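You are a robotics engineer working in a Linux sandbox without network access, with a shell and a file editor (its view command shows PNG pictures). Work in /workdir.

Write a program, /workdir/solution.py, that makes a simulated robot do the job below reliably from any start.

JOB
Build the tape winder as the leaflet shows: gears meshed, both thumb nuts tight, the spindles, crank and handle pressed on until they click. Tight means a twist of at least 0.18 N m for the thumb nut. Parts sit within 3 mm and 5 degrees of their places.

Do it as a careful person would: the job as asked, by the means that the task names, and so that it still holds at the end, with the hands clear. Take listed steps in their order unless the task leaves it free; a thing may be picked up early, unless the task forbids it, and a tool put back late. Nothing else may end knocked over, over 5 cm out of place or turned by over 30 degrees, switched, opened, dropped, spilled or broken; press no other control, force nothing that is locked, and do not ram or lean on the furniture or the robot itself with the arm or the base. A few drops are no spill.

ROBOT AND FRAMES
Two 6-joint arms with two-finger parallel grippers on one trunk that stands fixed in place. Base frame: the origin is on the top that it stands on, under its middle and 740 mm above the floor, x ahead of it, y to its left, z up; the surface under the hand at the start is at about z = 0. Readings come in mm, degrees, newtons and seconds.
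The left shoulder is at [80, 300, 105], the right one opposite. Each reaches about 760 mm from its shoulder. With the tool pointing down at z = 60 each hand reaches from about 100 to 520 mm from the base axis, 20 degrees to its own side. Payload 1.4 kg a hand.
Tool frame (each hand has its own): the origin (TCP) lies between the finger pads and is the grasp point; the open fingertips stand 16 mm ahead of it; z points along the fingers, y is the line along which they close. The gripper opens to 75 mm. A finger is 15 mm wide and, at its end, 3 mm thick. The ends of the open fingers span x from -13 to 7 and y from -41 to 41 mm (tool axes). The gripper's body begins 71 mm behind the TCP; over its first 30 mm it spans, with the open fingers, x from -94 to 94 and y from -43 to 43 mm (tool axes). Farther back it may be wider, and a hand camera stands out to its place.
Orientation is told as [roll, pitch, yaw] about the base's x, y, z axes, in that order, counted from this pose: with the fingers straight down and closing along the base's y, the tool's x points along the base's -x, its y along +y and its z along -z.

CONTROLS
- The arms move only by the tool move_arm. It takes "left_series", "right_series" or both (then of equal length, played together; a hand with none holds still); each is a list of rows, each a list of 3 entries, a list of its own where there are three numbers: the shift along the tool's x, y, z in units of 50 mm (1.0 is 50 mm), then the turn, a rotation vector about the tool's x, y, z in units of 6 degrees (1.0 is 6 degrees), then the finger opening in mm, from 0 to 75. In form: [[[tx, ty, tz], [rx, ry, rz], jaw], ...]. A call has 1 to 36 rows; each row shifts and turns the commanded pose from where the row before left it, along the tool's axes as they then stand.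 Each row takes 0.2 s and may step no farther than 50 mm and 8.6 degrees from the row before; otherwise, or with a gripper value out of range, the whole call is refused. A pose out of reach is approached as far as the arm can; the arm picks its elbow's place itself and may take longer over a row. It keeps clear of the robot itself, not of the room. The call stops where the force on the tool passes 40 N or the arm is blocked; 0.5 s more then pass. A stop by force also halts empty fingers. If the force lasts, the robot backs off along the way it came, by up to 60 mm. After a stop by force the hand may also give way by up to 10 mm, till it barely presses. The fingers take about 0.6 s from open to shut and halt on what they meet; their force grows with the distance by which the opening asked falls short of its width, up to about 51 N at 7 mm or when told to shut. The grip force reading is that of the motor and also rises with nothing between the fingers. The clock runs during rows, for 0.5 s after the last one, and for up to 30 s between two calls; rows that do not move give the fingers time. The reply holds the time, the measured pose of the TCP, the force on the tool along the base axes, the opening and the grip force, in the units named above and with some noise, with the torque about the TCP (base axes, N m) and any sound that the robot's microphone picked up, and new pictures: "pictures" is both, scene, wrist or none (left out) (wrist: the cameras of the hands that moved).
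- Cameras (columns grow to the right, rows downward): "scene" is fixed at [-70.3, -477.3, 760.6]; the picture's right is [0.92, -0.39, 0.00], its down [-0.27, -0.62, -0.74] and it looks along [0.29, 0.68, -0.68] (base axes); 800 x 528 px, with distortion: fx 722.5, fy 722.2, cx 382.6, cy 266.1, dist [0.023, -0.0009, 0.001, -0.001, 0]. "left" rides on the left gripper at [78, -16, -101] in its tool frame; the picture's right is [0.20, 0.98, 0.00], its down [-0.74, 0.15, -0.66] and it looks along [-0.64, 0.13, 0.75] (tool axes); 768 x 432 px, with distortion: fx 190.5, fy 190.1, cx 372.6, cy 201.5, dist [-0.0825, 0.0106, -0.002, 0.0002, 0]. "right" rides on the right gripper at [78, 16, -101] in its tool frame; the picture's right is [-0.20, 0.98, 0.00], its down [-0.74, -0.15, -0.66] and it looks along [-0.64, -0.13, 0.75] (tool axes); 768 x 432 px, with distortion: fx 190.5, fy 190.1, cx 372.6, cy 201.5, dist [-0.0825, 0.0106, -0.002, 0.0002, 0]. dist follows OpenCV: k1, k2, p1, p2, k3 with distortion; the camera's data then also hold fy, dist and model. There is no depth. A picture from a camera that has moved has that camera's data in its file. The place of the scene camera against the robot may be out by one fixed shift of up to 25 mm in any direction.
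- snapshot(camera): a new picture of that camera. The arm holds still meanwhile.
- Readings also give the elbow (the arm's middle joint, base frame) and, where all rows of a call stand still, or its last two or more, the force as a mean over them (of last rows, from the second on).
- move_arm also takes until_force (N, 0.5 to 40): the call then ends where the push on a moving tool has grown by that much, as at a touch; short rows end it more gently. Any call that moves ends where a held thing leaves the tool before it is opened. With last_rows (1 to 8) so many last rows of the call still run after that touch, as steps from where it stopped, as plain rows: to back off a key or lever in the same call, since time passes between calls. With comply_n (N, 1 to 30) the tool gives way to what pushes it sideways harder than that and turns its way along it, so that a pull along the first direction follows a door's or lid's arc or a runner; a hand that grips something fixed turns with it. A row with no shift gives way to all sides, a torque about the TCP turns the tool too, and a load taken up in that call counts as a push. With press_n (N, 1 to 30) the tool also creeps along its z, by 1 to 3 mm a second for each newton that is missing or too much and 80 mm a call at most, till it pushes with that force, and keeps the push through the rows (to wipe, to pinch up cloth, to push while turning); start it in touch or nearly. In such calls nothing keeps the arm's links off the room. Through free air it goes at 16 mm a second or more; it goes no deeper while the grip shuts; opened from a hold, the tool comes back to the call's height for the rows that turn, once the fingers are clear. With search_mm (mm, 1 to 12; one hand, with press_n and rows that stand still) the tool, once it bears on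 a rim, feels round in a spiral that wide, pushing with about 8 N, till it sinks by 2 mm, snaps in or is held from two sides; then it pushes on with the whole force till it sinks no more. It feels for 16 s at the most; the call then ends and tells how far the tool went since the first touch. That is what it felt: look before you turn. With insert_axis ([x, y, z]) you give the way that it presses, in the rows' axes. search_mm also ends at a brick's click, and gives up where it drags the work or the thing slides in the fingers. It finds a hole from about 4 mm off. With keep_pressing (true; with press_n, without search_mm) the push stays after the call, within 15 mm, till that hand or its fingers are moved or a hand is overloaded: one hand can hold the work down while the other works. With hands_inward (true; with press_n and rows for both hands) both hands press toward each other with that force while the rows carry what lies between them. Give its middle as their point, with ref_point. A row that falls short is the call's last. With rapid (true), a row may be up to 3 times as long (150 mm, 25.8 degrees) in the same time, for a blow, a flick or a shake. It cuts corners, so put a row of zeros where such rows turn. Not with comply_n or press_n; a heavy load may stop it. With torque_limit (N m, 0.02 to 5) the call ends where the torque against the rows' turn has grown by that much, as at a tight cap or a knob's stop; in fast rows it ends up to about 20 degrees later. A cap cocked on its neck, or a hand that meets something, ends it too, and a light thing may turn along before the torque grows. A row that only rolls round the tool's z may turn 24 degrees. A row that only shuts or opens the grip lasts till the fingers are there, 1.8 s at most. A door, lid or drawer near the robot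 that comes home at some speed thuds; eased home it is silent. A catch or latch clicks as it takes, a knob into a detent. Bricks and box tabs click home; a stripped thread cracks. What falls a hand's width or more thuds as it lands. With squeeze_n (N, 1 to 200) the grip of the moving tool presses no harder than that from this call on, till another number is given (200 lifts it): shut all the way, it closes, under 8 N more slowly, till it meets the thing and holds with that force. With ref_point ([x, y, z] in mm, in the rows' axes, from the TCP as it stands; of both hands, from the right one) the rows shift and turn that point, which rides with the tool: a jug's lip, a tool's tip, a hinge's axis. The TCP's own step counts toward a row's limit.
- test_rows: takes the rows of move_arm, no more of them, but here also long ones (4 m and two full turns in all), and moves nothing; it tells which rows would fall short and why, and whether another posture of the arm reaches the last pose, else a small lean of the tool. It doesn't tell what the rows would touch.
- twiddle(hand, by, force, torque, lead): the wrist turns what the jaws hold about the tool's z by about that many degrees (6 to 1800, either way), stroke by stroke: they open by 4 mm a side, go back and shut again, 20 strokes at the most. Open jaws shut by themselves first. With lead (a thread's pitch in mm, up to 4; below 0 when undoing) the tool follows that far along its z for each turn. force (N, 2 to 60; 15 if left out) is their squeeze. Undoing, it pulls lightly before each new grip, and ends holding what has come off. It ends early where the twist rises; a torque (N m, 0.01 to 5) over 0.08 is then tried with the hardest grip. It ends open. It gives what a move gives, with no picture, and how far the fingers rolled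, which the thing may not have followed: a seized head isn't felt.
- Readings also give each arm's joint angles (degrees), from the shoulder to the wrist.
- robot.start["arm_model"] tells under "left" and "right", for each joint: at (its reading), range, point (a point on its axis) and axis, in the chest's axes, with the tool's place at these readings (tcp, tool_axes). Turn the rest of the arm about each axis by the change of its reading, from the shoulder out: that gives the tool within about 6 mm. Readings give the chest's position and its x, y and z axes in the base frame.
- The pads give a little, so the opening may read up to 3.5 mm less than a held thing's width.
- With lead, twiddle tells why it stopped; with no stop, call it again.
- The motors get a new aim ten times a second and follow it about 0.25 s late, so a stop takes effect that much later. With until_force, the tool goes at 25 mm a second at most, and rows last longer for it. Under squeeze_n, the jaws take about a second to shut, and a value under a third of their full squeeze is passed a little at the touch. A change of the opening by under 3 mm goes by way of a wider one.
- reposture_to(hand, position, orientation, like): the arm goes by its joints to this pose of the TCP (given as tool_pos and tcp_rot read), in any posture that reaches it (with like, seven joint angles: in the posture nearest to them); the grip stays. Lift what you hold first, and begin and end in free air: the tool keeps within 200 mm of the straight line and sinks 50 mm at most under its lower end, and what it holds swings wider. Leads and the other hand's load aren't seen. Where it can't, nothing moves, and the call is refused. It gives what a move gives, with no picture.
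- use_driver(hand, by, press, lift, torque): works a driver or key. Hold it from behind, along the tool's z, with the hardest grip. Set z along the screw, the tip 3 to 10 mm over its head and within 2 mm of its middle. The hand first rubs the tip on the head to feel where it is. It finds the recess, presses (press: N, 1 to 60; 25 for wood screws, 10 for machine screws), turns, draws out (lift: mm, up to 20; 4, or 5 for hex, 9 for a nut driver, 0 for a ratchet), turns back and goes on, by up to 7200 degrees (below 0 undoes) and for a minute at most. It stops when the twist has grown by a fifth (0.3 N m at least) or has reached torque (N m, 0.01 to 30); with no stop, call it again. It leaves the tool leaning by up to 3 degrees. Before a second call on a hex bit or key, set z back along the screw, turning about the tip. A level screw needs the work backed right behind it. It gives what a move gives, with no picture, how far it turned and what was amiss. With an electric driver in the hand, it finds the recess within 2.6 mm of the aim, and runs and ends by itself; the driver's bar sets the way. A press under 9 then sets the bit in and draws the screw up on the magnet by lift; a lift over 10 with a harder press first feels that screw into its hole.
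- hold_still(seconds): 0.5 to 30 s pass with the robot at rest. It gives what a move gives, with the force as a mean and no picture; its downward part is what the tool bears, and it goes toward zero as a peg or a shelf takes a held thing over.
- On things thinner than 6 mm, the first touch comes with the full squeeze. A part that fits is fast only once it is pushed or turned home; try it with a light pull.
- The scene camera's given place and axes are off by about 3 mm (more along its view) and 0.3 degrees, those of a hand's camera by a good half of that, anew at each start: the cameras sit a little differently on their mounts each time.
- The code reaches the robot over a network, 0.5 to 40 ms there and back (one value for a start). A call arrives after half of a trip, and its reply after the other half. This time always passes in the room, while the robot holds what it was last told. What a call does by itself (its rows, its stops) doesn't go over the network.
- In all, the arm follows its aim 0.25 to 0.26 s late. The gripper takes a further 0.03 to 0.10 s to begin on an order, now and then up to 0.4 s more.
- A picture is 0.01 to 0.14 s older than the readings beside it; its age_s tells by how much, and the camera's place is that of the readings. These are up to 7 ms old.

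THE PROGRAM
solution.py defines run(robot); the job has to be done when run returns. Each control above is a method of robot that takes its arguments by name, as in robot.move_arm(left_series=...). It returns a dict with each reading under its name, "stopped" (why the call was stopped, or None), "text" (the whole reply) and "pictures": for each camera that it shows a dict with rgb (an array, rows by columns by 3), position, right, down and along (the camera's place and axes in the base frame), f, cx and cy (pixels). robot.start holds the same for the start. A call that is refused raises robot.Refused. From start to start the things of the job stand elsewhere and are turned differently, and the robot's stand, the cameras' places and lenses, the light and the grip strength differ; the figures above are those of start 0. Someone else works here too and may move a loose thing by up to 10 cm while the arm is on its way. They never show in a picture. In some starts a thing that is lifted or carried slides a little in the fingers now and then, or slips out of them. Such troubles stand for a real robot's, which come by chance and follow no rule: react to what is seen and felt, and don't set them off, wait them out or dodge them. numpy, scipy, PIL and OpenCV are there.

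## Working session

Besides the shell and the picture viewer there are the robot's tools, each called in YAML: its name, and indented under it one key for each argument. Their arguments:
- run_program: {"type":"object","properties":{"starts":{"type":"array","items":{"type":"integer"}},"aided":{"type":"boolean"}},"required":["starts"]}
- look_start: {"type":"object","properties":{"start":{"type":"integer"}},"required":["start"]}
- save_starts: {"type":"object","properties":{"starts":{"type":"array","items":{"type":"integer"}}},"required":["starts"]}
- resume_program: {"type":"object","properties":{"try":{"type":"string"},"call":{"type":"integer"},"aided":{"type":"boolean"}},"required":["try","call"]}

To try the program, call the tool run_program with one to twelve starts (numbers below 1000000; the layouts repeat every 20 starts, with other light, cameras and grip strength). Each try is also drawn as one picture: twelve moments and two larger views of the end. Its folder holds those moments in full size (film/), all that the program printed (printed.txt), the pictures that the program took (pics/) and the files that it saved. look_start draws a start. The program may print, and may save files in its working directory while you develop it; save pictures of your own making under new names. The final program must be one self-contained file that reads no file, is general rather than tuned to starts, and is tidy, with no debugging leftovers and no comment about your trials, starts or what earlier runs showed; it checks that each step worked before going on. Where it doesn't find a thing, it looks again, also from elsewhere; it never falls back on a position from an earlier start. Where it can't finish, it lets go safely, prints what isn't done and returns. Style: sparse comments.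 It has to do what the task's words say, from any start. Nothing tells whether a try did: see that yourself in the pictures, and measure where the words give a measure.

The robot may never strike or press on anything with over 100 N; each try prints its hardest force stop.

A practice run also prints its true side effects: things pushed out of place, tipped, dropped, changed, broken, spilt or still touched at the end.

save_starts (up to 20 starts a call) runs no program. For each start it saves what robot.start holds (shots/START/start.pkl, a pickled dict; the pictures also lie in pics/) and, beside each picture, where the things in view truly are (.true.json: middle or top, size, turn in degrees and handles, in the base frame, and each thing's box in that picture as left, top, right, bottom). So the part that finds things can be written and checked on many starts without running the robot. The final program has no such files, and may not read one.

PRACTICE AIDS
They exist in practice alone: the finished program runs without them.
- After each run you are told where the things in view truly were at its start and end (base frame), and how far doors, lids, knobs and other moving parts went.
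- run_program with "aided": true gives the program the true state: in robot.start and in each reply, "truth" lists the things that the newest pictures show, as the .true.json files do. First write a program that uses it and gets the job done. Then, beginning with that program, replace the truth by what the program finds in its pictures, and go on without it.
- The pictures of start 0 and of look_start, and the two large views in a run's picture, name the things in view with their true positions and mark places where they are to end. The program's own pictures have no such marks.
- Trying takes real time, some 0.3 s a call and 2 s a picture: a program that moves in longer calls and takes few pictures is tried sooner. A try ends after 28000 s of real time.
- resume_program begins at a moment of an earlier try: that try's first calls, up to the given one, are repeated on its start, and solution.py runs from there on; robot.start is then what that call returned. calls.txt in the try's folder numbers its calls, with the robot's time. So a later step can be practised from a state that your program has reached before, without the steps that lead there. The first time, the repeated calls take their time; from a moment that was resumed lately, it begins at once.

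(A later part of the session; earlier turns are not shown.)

```bash
cd /workdir; ls -la . src dev runs; wc -l src/*; cat src/a_geo.py src/b_parts.py
```

```text
.:
total 36
drwxr-xr-x  8 agent agent 4096 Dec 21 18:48 .
drwxr-xr-x 22 root  root  4096 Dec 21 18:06 ..
drwxr-xr-x  3 agent agent 4096 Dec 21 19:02 dev
drwxr-xr-x  2 agent agent 4096 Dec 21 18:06 pics
drwxr-xr-x 10 agent agent 4096 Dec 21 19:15 runs
drwxr-xr-x 22 agent agent 4096 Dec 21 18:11 shots
-rw-r--r--  1 agent agent 2131 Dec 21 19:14 solution.py
drwxr-xr-x  2 agent agent 4096 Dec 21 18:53 src
drwxr-xr-x  3 agent agent 4096 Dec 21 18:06 start0

dev:
total 156
drwxr-xr-x 3 agent agent  4096 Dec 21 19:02 .
drwxr-xr-x 8 agent agent  4096 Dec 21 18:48 ..
-rw-r--r-- 1 agent agent  2644 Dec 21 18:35 G.pkl
-rw-r--r-- 1 agent agent  7608 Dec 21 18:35 V.pkl
-rw-r--r-- 1 agent agent  7513 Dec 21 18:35 V2.pkl
drwxr-xr-x 2 agent agent  4096 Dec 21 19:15 __pycache__
-rw-r--r-- 1 agent agent  3626 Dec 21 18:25 ba.py
-rw-r--r-- 1 agent agent   722 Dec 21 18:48 build.py
-rw-r--r-- 1 agent agent  2185 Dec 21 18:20 geo.py
-rw-r--r-- 1 agent agent  3435 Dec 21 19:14 harness.py
-rw-r--r-- 1 agent agent  1213 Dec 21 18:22 kin.py
-rw-r--r-- 1 agent agent   600 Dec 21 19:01 lag.py
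-rw-r--r-- 1 agent agent   194 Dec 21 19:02 log.sh
-rw-r--r-- 1 agent agent 50690 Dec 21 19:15 main.py
-rw-r--r-- 1 agent agent  2791 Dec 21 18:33 model.py
-rw-r--r-- 1 agent agent  1103 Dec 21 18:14 mont.py
-rw-r--r-- 1 agent agent   653 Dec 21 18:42 plot.py
-rw-r--r-- 1 agent agent   652 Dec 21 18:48 show.py
-rw-r--r-- 1 agent agent  1415 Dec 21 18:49 t1.py
-rw-r--r-- 1 agent agent  9717 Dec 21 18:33 vis.py
-rw-r--r-- 1 agent agent  2194 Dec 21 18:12 x0.py
-rw-r--r-- 1 agent agent  1546 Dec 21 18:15 x1.py
-rw-r--r-- 1 agent agent  2609 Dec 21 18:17 x2.py

runs:
total 40
drwxr-xr-x 10 agent agent 4096 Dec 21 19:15 .
drwxr-xr-x  8 agent agent 4096 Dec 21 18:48 ..
drwxr-xr-x  4 agent agent 4096 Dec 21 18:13 002_start0
drwxr-xr-x  4 agent agent 4096 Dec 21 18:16 003_start0
drwxr-xr-x  4 agent agent 4096 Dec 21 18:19 004_start0
drwxr-xr-x  4 agent agent 4096 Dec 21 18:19 004_start4
drwxr-xr-x  6 agent agent 4096 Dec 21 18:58 005_start0
drwxr-xr-x  6 agent agent 4096 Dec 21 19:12 006_start0
drwxr-xr-x  6 agent agent 4096 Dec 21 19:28 007_start0
drwxr-xr-x  6 agent agent 4096 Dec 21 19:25 007_start4

src:
total 68
drwxr-xr-x 2 agent agent  4096 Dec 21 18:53 .
drwxr-xr-x 8 agent agent  4096 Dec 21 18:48 ..
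-rw-r--r-- 1 agent agent  1985 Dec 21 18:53 a_geo.py
-rw-r--r-- 1 agent agent  7331 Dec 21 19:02 b_parts.py
-rw-r--r-- 1 agent agent 11890 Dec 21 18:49 c_view.py
-rw-r--r-- 1 agent agent  5276 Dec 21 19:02 d_arm.py
-rw-r--r-- 1 agent agent 14834 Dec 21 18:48 e_world.py
-rw-r--r-- 1 agent agent  9374 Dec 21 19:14 f_job.py
   85 src/a_geo.py
  124 src/b_parts.py
  215 src/c_view.py
  112 src/d_arm.py
  296 src/e_world.py
  198 src/f_job.py
 1030 total
"""Builds the tape winder with the left arm, guided by its wrist camera.

A Kalman filter fits edge models of the parts to every picture and, along with their poses, learns
how the arm truly stands against its readings. Lengths are in mm.
"""
import cv2
import numpy as np
from scipy.spatial.transform import Rotation

DEG = np.pi / 180
DOWN = np.diag([-1., 1., -1.])
UP = np.array([0., 0., 1.])
norm = np.linalg.norm


class Trouble(Exception):
    pass


def spin(v):
    return cv2.Rodrigues(np.asarray(v, float))[0]


def pose(p=(0, 0, 0), R=np.eye(3)):
    T = np.eye(4)
    T[:3, :3], T[:3, 3] = R, p
    return T


def upright(p, yaw=0.):
    return pose(p, spin(UP * yaw))


def tool_pose(p, yaw=0., lean=0.):
    return pose(p, spin(UP * yaw) @ spin([0, -lean, 0]) @ DOWN)


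def at(T, points):
    return np.asarray(points, float) @ T[:3, :3].T + T[:3, 3]


def inv(T):
    return pose(-T[:3, :3].T @ T[:3, 3], T[:3, :3].T)


def nudged(T, step):
    return pose(T[:3, 3] + step[:3], spin(step[3:]) @ T[:3, :3])


def raised(T, height):
    return pose(T[:3, 3] + UP * height, T[:3, :3])


def between(A, B):
    return np.r_[B[:3, 3] - A[:3, 3], Rotation.from_matrix(B[:3, :3] @ A[:3, :3].T).as_rotvec()]


def line(start, goal, pace=30., turn=6.):
    step = between(start, goal)
    count = int(max(norm(step[:3]) / pace, norm(step[3:]) / (turn * DEG))) + 1
    return [nudged(start, step * (i + 1) / count) for i in range(count)]


def heading(T):
    return np.arctan2(-T[0, 1], T[1, 1])


def wrap(angle, period=2 * np.pi):
    return (angle + period / 2) % period - period / 2


def frame(position, axes):
    u, _, vt = np.linalg.svd(np.array(axes, float).T)
    return pose(position, u @ vt)


def lever(point):
    """Carries a twist about the origin over to the point."""
    M = np.eye(6)
    M[:3, 3:] = np.cross(np.eye(3), point).T
    return M


def spread(shift, turn):
    return np.r_[np.broadcast_to(shift, 3), np.broadcast_to(turn, 3) * DEG].astype(float)


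# ---------------------------------------------------------------- the kit

ANY, WOOD, GREY, RED, ORANGE, YELLOW, GREEN, TEAL, BLUE, PURPLE, OTHER = range(-1, 10)
COARSE, FINE, TEETH = 1, 2, 4


class Solid:
    """An upright cylinder, gear or (with two sizes) box."""

    def __init__(self, colour, size, z0, z1, x=0., y=0., teeth=0, edges=COARSE | FINE):
        self.colour, self.size, self.z0, self.z1, self.x, self.y = colour, size, z0, z1, x, y
        self.teeth, self.edges, self.round = teeth, edges, np.isscalar(size)

    def rim(self):
        """Points round the solid, with their tangents."""
        if self.round:
            count = max(12, int(self.size * 2.4))
            a = np.arange(count) * 2 * np.pi / count
            return np.c_[np.cos(a), np.sin(a)] * self.size + [self.x, self.y], np.c_[-np.sin(a), np.cos(a)]
        corners = np.array([(1, 1), (-1, 1), (-1, -1), (1, -1)]) * self.size + [self.x, self.y]
        points, tangents = [], []
        for a, b in zip(corners, np.roll(corners, -1, 0)):
            count = max(1, int(norm(b - a) / 3.5))
            points += [a + (b - a) * (i + .5) / count for i in range(count)]
            tangents += [(b - a) / norm(b - a)] * count
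        return np.array(points), np.array(tangents)

    def outline(self, eye):
        """Rows of point, tangent and use for every edge that may show from the eye."""
        p, t = self.rim()
        flat = self.z1 - self.z0 < .2
        ones = np.ones(len(p))
        rows = [np.c_[p, ones * z, t, ones * 0, ones * self.edges] for z in ([self.z1] if flat else [self.z0, self.z1])]
        if self.round and not flat:
            dx, dy = eye[0] - self.x, eye[1] - self.y
            side = np.arccos(min(1, self.size / (np.hypot(dx, dy) + 1e-6)))
            count = int(np.clip((self.z1 - self.z0) / 2.5, 1, 12))
            for a in np.arctan2(dy, dx) + np.array([-side, side]):
                x, y = self.x + self.size * np.cos(a), self.y + self.size * np.sin(a)
                rows.append([(x, y, z, 0, 0, 1, self.edges)
                             for z in self.z0 + (self.z1 - self.z0) * (np.arange(count) + .5) / count])
        for side in (-1, 1) if self.teeth else ():
            r = self.teeth
            a = np.arange(r) * 2 * np.pi / r + side * 1.24 / r
            rows.append(np.c_[r * np.cos(a), r * np.sin(a), 0 * a + self.z1,
                              np.cos(a - side * .35), np.sin(a - side * .35), 0 * a, 0 * a + TEETH])
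        return np.vstack(rows)

    def hit(self, eye, rays):
        """Distance along each ray to the solid (inf where it misses), and whether it meets a flat end."""
        z = np.sort((np.array([[self.z0], [self.z1]]) - eye[2]) / rays[:, 2], 0)
        o, d = eye[:2] - [self.x, self.y], rays[:, :2]
        if self.round:
            a, b = (d * d).sum(1), d @ o
            root = b * b - a * (o @ o - self.size ** 2)
            half = np.sqrt(np.maximum(root, 0))
            near, far = (-b - half) / a, np.where(root > 0, (half - b) / a, -1)
        else:
            lo, hi = (-np.array(self.size) - o) / d, (np.array(self.size) - o) / d
            near, far = np.minimum(lo, hi).max(1), np.maximum(lo, hi).min(1)
        enter = np.maximum(near, z[0])
        return np.where((enter < np.minimum(far, z[1])) & (enter > 0), enter, np.inf), z[0] > near


def spot(radius, z, x=0., y=0., colour=ANY):
    return Solid(colour, radius, z - .1, z + .01 + .1 / radius, x, y)


def gear(colour, teeth, z0, z1):
    return Solid(colour, teeth + .8, z0, z1, teeth=teeth, edges=COARSE)


class Kind:
    """A sort of part: its solids, the height it is laid out at, and where the fingertips hold it."""

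    def __init__(self, name, colour, solids, rest=9., width=0., tips=0., turns=False):
        self.name, self.colour, self.solids, self.rest = name, colour, solids, rest
        self.width, self.tips, self.turns = width, tips, turns
        self.teeth = solids[0].teeth
        self.points = np.vstack([np.c_[p, np.full(len(p), z)] for s in solids for p in [s.rim()[0]]
                                 for z in np.linspace(s.z0, s.z1, 2 + int((s.z1 - s.z0) / 5))])
        self.height = max(s.z1 for s in solids)
        self.middle = (self.points.min(0) + self.points.max(0)) / 2
        self.radius = norm(self.points - self.middle, axis=1).max() + 1


STUDS = [(30.2, -21.25), (-6.7, -42.5), (-43.6, -63.75)]
RODS = [(30.3, -68.), (30.3, 68.)]
PLATE, ROD_TOP, CRANK_ARM, PEG = 16., 74.6, 30.2, 21.2

BASE = Kind("base", GREY, [Solid(GREY, (72.9, 102.6), 4, PLATE), Solid(GREY, (74.8, 103.4), 0, 4)]
            + [Solid(GREY, r, PLATE, z, *p) for p in STUDS for r, z in ((5.8, 16.7), (3.3, 23.2))]
            + [Solid(GREY, 3.85, PLATE, ROD_TOP, *p) for p in RODS], rest=0., turns=True)
BEARING = Kind("bearing", RED, [Solid(ANY, 10.8, 0, 7), spot(9.2, 7, colour=RED), spot(6.1, 7)],
               rest=15., width=22, tips=1.)
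SPINDLE_GEAR = Kind("spindle gear", YELLOW, [gear(YELLOW, 16, 12, 20.4), Solid(YELLOW, 13.5, 0, 12),
                                             Solid(YELLOW, 5.95, 20.4, 40.7), Solid(YELLOW, 2.9, 40.7, 46)],
                    width=12, tips=23.)
CRANK_GEAR = Kind("crank gear", ORANGE, [gear(ORANGE, 26, 0, 10.4), Solid(ORANGE, 10, 10.4, 28.5),
                                         Solid(ORANGE, 4.95, 28.5, 38)], width=20, tips=13.)
DOUBLE_GEAR = Kind("double gear", TEAL, [gear(TEAL, 26, 12, 20.1), Solid(TEAL, 16.8, 0, 12, edges=COARSE),
                                         Solid(TEAL, 9.8, 20.1, 28)], width=20, tips=21.3)
PILLAR = Kind("pillar", GREY, [Solid(GREY, 8, 0, 34), spot(4.2, 34)], width=16, tips=16.)
DECK = Kind("deck", PURPLE, [Solid(PURPLE, (27, 84), 0, 8.1), Solid(PURPLE, 3, 8.1, 13, 0, PEG), spot(7.1, 8.1, 0, -21.3)]
            + [Solid(PURPLE, (27, 2.55), 8.1, 16, 0, y) for y in (-45.1, 45.1)]
            + [spot(4.55, 8.1, 0, y) for y in (-68.1, 68.1)], rest=18., width=54, tips=-1., turns=True)
WASHER = Kind("washer", GREY, [Solid(GREY, 11.95, 0, 2), spot(4.2, 2)], rest=18., width=24, tips=-3.)
NUT = Kind("thumb nut", GREEN, [Solid(GREEN, 12.8, 3.8, 14), Solid(GREEN, 8, 0, 3.8, edges=0), spot(4.2, 14)],
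           width=26, tips=4.)
IDLER, DRIVE = (Kind(name, colour, [Solid(colour, 7.95, 0, 8.2), Solid(colour, 3.97, 8.2, 21)], width=8, tips=9.5)
                for name, colour in (("idler spindle", BLUE), ("drive spindle", RED)))
CRANK = Kind("crank", GREEN, [Solid(GREEN, 11.1, 0, 13), spot(5, 13), Solid(GREEN, (6.8, 18.6), 0, 8.4, 0, -18.6),
                              Solid(GREEN, 3.7, 8.4, 16.5, 0, -CRANK_ARM)], width=22, tips=2., turns=True)
HANDLE = Kind("handle", ORANGE, [Solid(ORANGE, 9.15, 0, 23.8)], width=18, tips=8.)
KIT = [BASE, DECK, SPINDLE_GEAR, CRANK_GEAR, DOUBLE_GEAR, CRANK, *[BEARING] * 3, *[NUT] * 2, *[WASHER] * 2,
       *[PILLAR] * 2, IDLER, DRIVE, HANDLE]

# One finger in tool axes, y counted from its pad: the line that shows against the table, and its bulk.
FINGER_LINE = np.array([(7, 17.5, -35), (7, 7, -10), (7, 3, 15.5), (7, 0, 16), (-5.5, 0, 16), (-17, 0, 2), (-25, 0, -10)])
FINGER_BULK = np.array([[(7, 0, 16), (7, 3, 16), (-5.5, 0, 16), (-17, 0, 2), (7, 7, -10), (7, 0, -10), (-25, 0, -10)],
                        [(7, 7, -10), (7, 0, -10), (-25, 0, -10), (7, 26, -55), (7, 26, -65), (7, 0, -65), (-45, 0, -45)]])
TIP = 16.
```

```bash
cd /workdir; cat src/d_arm.py src/f_job.py
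```

```text
# ---------------------------------------------------------------- the arm

class Arm:
    """The left arm as its motors see it. `aim` follows the commanded pose and `read` the measured one."""
    JOINTS = [0, 1, 3, 4, 5, 6]
    LAG = np.array([.2, .7, .45, .35, .2, .25]) * DEG

    def __init__(self, robot):
        self.robot, start = robot, robot.start
        model, chest = start["arm_model"]["left"], np.array(start["chest position"])
        self.zero = np.radians(model["at"])[self.JOINTS]
        self.limits = np.radians(model["range"])[self.JOINTS].T + np.array([[3], [-3]]) * DEG
        self.pivots = np.array(model["point"])[self.JOINTS] + chest
        self.axes = np.array([a / norm(a) for a in np.array(model["axis"])[self.JOINTS]])
        self.home = frame(model["tcp"] + chest, model["tool_axes"])
        self.take(start)
        self.aim, self.jaw = self.read, 75.

    def chain(self, q):
        """Tool pose, and the joints' pivots and axes."""
        T, pivots, axes = np.eye(4), [], []
        for pivot, axis, angle in zip(self.pivots, self.axes, q - self.zero):
            pivots.append(at(T, pivot))
            axes.append(T[:3, :3] @ axis)
            R = spin(axis * angle)
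            T = T @ pose(pivot - R @ pivot, R)
        return T @ self.home, np.array(pivots), np.array(axes)

    def fk(self, q):
        return self.chain(q)[0]

    def ik(self, goal, q=None):
        """Joint angles within their limits; where the pose is out of reach, the tool's turn gives way first."""
        q = np.array(self.q if q is None else q)
        weights = np.array([1, 1, 1, 40, 40, 40])
        for _ in range(60):
            T, pivots, axes = self.chain(q)
            J = np.c_[np.cross(axes, T[:3, 3] - pivots), axes].T * weights[:, None]
            error = between(T, goal) * weights
            free = np.ones(6)
            for _ in range(2):
                A = J * free
                step = np.linalg.solve(A.T @ A + np.eye(6) * 4, A.T @ error)
                free *= ~(((q <= self.limits[0]) & (step < 0)) | ((q >= self.limits[1]) & (step > 0)))
            size = np.abs(step).max()
            q = np.clip(q + step * min(1, .3 / (size + 1e-12)), *self.limits)
            if size < 2e-6:
                break
        return q

    def take(self, reply):
        self.reply, self.width = reply, reply["left_grip_width"]
        turn = Rotation.from_euler("xyz", reply["left_tcp_rot"], degrees=True).as_matrix()
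        self.read = pose(reply["left_tool_pos"], turn @ DOWN)
        self.q = self.ik(self.read, np.radians(reply["left_joint angles"])[self.JOINTS])
        return reply

    def play(self, aims, jaw=None, picture=False, **options):
        """Commands the poses, one to a row."""
        self.jaw = self.jaw if jaw is None else float(np.clip(jaw, 0, 75))
        while aims:
            batch, aims, rows = aims[:36], aims[36:], []
            for aim in batch:
                step = between(np.eye(4), inv(self.aim) @ aim)
                rows.append([(step[:3] / 50).tolist(), (step[3:] / (6 * DEG)).tolist(), self.jaw])
                self.aim = aim
            reply = self.take(self.robot.move_arm(
                left_series=rows, pictures="wrist" if picture and not aims else "none", **options))
            if reply["stopped"] or "press_n" in options:
                self.aim = self.read
                break
        return reply

    def wait(self, rows=1, **options):
        return self.play([self.aim] * rows, **options)

    def follow(self, angles, still=1, touching=False, **options):
        """Runs through the joint angles, leading each joint by as much as friction holds it back."""
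        aims, last, lead = [self.aim], self.q, 0
        for q in angles:
            if q is not last:
                lead = self.LAG * np.clip((q - last) / (.1 * DEG), -1, 1)
            aims += line(aims[-1], self.fk(q + lead), 45, 8)
            last = q
        reply = self.play(aims[1:] + aims[-1:] * still, **options)
        if not (touching or reply["stopped"]):
            self.aim = self.fk(self.q + lead)
        return reply

    def route(self, *goals, pace=30.):
        """Joint angles along straight lines through the goals."""
        angles, start = [self.q], self.read
        for goal in goals:
            for T in line(start, goal, pace):
                angles.append(self.ik(T, angles[-1]))
            start = goal
        return angles[1:]

    def glide(self, goal, pace=5., **options):
        """A short straight move that first takes up the slack."""
        angles = self.route(goal, pace=pace)
        return self.follow([self.q + np.clip(angles[0] - self.q, -.1 * DEG, .1 * DEG)] + angles, **options)

    def settle(self, goal, before=(), **options):
        """Comes down on the goal with every joint turning the same way each time, so that a repeat cancels its error."""
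        q = self.ik(goal, before[-1] if before else None)
        above = self.ik(raised(goal, 10), q)
        way = np.where(np.abs(above - q) > .2 * DEG, np.sign(above - q), [1, 1, 1, 1, -1, 1])
        wide = np.clip(above + way * .9 * DEG, *self.limits + np.array([[-2], [2]]) * DEG)
        return self.follow([*before, wide, wide, above, above, (above + q) / 2, q], still=2, **options)


# ---------------------------------------------------------------- the job

OVERHEAD = 98.
LOOKOUTS = [(270, 190, 140, 0, 0), (300, 30, 120, -45, 0), (290, 170, 120, -80, 0), (290, 200, 120, 70, 0),
            (300, 450, 120, 25, 0), (320, 150, 120, -10, 20)]


def clearance(tool, jaw, points):
    """Roughly the least distance from the points to the fingers and the gripper's body."""
    x, y, z = at(inv(tool), points).T
    y = np.abs(y) - jaw / 2
    thick, back = np.interp(z, [-55, -10, 16], [26, 7, 3]), np.interp(z, [-45, -10, 2, 16], [-45, -25, -17, -5.5])
    fingers = np.max([x - 7, back - x, -y, y - thick, z - TIP], 0)
    housing = np.max([np.abs(x) - 94, y + jaw / 2 - 50, z + 66], 0)
    return min(fingers.min(), housing.min() - 4)


class Builder:
    def __init__(self, robot):
        self.robot, self.arm = robot, Arm(robot)
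        self.world = World(self.arm)
        self.held = None

    def look(self, fingers=False):
        view = self.world.view()
        self.world.see(view, fingers)
        dbg_view(self, view)  #DBG
        return view

    def over(self, goal):
        """The pose above the goal at which the hand and its load clear everything on the table."""
        points = [[7, 0, TIP], [-5.5, 0, TIP]]
        if self.held:
            points = np.vstack([points, at(self.held.T, self.held.kind.points)])
        return raised(goal, max(0, OVERHEAD - at(goal, points)[:, 2].min()))

    def way_to(self, goal):
        """Joint angles that lead up, across and down to just above the goal."""
        here = self.world.tool()
        stops = [raised(goal, 14)]
        if norm((goal - here)[:2, 3]) > 12 or norm(between(here, goal)[3:]) > 10 * DEG:
            stops = [self.over(here), self.over(stops[0])] + stops
        return self.arm.route(*map(self.world.reading_for, stops))

    def hover(self, goal, **options):
        return self.arm.settle(self.world.reading_for(goal), self.way_to(goal), **options)

    def align(self, goal, within=.7):
        """Brings the tool to rest at the goal, closely across and roughly in height."""
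        read = self.world.reading_for(goal)
        for attempt in range(4):
            error = between(self.arm.read, read)
            dbg("  align", error[:3], error[3:] / DEG)  #DBG
            if norm(error[:2]) < within + .1 * attempt and abs(error[2]) < 2.5 and norm(error[3:]) < .6 * DEG:
                break
            self.arm.settle(nudged(read, -error * (.35 if attempt and norm(error[:3]) < 2 else 0)))

    def lower(self, height, **options):
        """Goes straight down (or up) till the tool is at the height."""
        tool = self.world.tool()
        return self.arm.glide(self.world.reading_for(raised(tool, height - tool[2, 3])), **options)

    def survey(self):
        world, views = self.world, []
        for x, y, z, yaw, lean in LOOKOUTS:
            self.arm.follow(self.arm.route(tool_pose((x, y, z), yaw * DEG, lean * DEG)), still=2, picture=True)
            views.append(self.look(True))
            if world.discover(views[-1], [b for b in world.bodies if b.T is None]):
                world.see(views[-1], True)
        world.forget()
        for view in views:
            world.see(view, True)
        dbg("cal", world.x[:6] / DEG, world.x[6], world.x[7:12] / DEG, world.x[12:15], world.x[15:18] / DEG, world.fingers.T[:3, 3])  #DBG

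    def obstacles(self, but):
        return np.vstack([at(self.world.place_of(b), b.kind.points) for b in self.world.known() if b is not but])

    def cost(self, tool, jaw, points):
        """How awkward a tool pose is: out of reach, close to things, or far round from the arm's own direction."""
        arm = self.arm
        read = self.world.reading_for(tool)
        q = arm.ik(read)
        miss = between(arm.fk(q), read)
        margin = min((q - arm.limits[0]).min(), (arm.limits[1] - q).min()) / DEG
        return (100 * (norm(miss[:3]) > .2 or norm(miss[3:]) > .3 * DEG) + max(0, 8 - margin) + max(0, 40 - q[2] / DEG) / 2
                + max(0, 9 - clearance(tool, jaw, points)) ** 2 / 2 + abs(q[5]) / DEG / 30)

    def grip_on(self, body, T, yaw, lean):
        """The tool's pose for holding the body, which stands at T."""
        tool = tool_pose((0, 0, 0), yaw, lean)
        tip = tool[:3, :3] @ [.5, 0, TIP]
        tool[:3, 3] = at(T, [0, 0, body.kind.tips + 6.5 * np.sin(lean)]) - tip
        return tool

    def radial(self, T):
        out = T[:2, 3] - self.arm.pivots[0, :2]
        return np.arctan2(out[1], out[0])

    def choose_grip(self, body, seat):
        """Yaw and lean of the tool. A part with a front of its own has to suit the arm at its seat as well."""
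        kind, points = body.kind, self.obstacles(body)
        yaws = self.radial(body.T) + np.arange(-60, 61, 20) * DEG
        if kind.turns:
            yaws = [heading(body.T) + (side + off) * DEG for side in (-90, 90) for off in ((0,) if kind is DECK else (-20, 0, 20))]
        best = (np.inf,)
        for lean in np.arange(0, 33, 4) * DEG:
            for yaw in yaws:
                grip = self.grip_on(body, body.T, yaw, lean)
                cost = self.cost(grip, kind.width + 14, points) + lean / DEG / 2
                if kind.turns:
                    cost += self.cost(self.world.base.T @ seat @ inv(body.T) @ grip, kind.width + 9, points)
                best = min(best, (cost, yaw, lean))
            if best[0] < lean / DEG / 2 + 3 + 12 * kind.turns:
                break
        dbg("grip", kind.name, best[0], best[1] / DEG, best[2] / DEG, self.arm.ik(self.grip_on(body, body.T, *best[1:])) / DEG)  #DBG
        return best[1:]

    def pick(self, body, seat):
        world, arm, kind = self.world, self.arm, body.kind
        yaw, lean = self.choose_grip(body, seat)
        rise = kind.height - kind.tips + 5
        self.hover(raised(self.grip_on(body, body.T, yaw, lean), rise), jaw=kind.width + 14, picture=True)
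        world.loosen(body, spread((1, 1, .1), 0))
        self.look()
        grip = self.grip_on(body, body.T, yaw, lean)
        self.align(raised(grip, rise), 1.)
        self.lower(grip[2, 3] + 1)
        for _ in range(3):
            left = world.tool()[2, 3] - grip[2, 3]
            dbg("  at grip", between(world.tool(), grip)[:3])  #DBG
            if left > .6:
                arm.play([raised(arm.aim, -min(left, 2))] * 2)
            else:
                break
        arm.wait(2, jaw=0, picture=True)
        world.loosen(body, spread((1, 1, .2), (.5, .5, 0)))
        self.look()
        world.set(body, inv(world.tool()) @ body.T, spread((.3, .2, .3), (.5, 1, .5)), TOOL)
        self.held = body
        dbg("  held", arm.width, arm.reply["left_grasp_force"], body.T[:3, 3])  #DBG
        self.lower(world.tool()[2, 3] + 14)

    def choose_yaw(self, body, seat):
        if body.kind.turns:
            return seat
        points = self.obstacles(body)
        goal = self.world.base.T @ seat
        options = []
        for yaw in self.radial(goal) + np.arange(-80, 81, 10) * DEG:
            tool = upright(goal[:3, 3]) @ inv(body.T)
            turn = wrap(yaw - heading(tool))
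            tool = upright(goal[:3, 3], turn) @ inv(body.T)
            options.append((self.cost(tool, body.kind.width + 9, points), turn - heading(self.world.base.T)))
        dbg("yaw", min(options)[0])  #DBG
        return upright(seat[:3, 3], min(options)[1])

    def present(self, body, seat, entry):
        """Holds the body just over where it goes on."""
        world = self.world

        def goal():
            return raised(world.base.T @ seat, entry - seat[2, 3] + 4) @ inv(body.T)

        self.hover(goal(), picture=True)
        world.loosen(body, spread((.5, .1, 1), (.3, 2, .3)))
        world.loosen(world.base, spread((.5, .5, 0), (0, 0, .3)))
        self.look()
        dbg("  in hand", self.arm.width, body.T[:3, 3], between(body.T, pose(R=DOWN))[3:] / DEG)  #DBG
        self.align(goal())
        dbg("  over", self.off(body, seat))  #DBG

    def press(self, force, rows=6, aims=None, **options):
        """Pushes straight down with the force."""
        arm = self.arm
        down = self.world.reading_for(raised(self.world.tool(), -10))[:3, 3] - arm.read[:3, 3]
        axis = arm.aim[:3, :3].T @ down / norm(down)
        return arm.play(aims or [arm.aim] * rows, press_n=force, insert_axis=axis.tolist(), **options)

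    def sink(self, body, seat, height):
        """Lowers the held body till it is that far over its seat, or bears on something."""
        self.lower(self.world.tool()[2, 3] - self.off(body, seat)[2] + height, touching=True)
        dbg("  sunk", height, self.off(body, seat), self.arm.reply["left_force"])  #DBG
        return self.off(body, seat)[2]

    def off(self, body, seat):
        return between(seat, inv(self.world.base.T) @ self.world.place_of(body)) / spread(1, 1)

    def release(self, body, seat):
        world = self.world
        left = upright(seat[:3, 3], heading(inv(world.base.T) @ world.place_of(body)))
        self.arm.wait(2, jaw=body.kind.width + 9)
        self.held = None
        world.set(body, left, spread((.3, .3, 2), (1, 1, 3 * bool(body.kind.teeth or body.kind.turns))), world.base)
        self.lower(world.tool()[2, 3] + max(25, body.kind.height - body.kind.tips + 12), still=2, picture=True)
        self.look()
        dbg("  left at", self.off(body, seat))  #DBG
```

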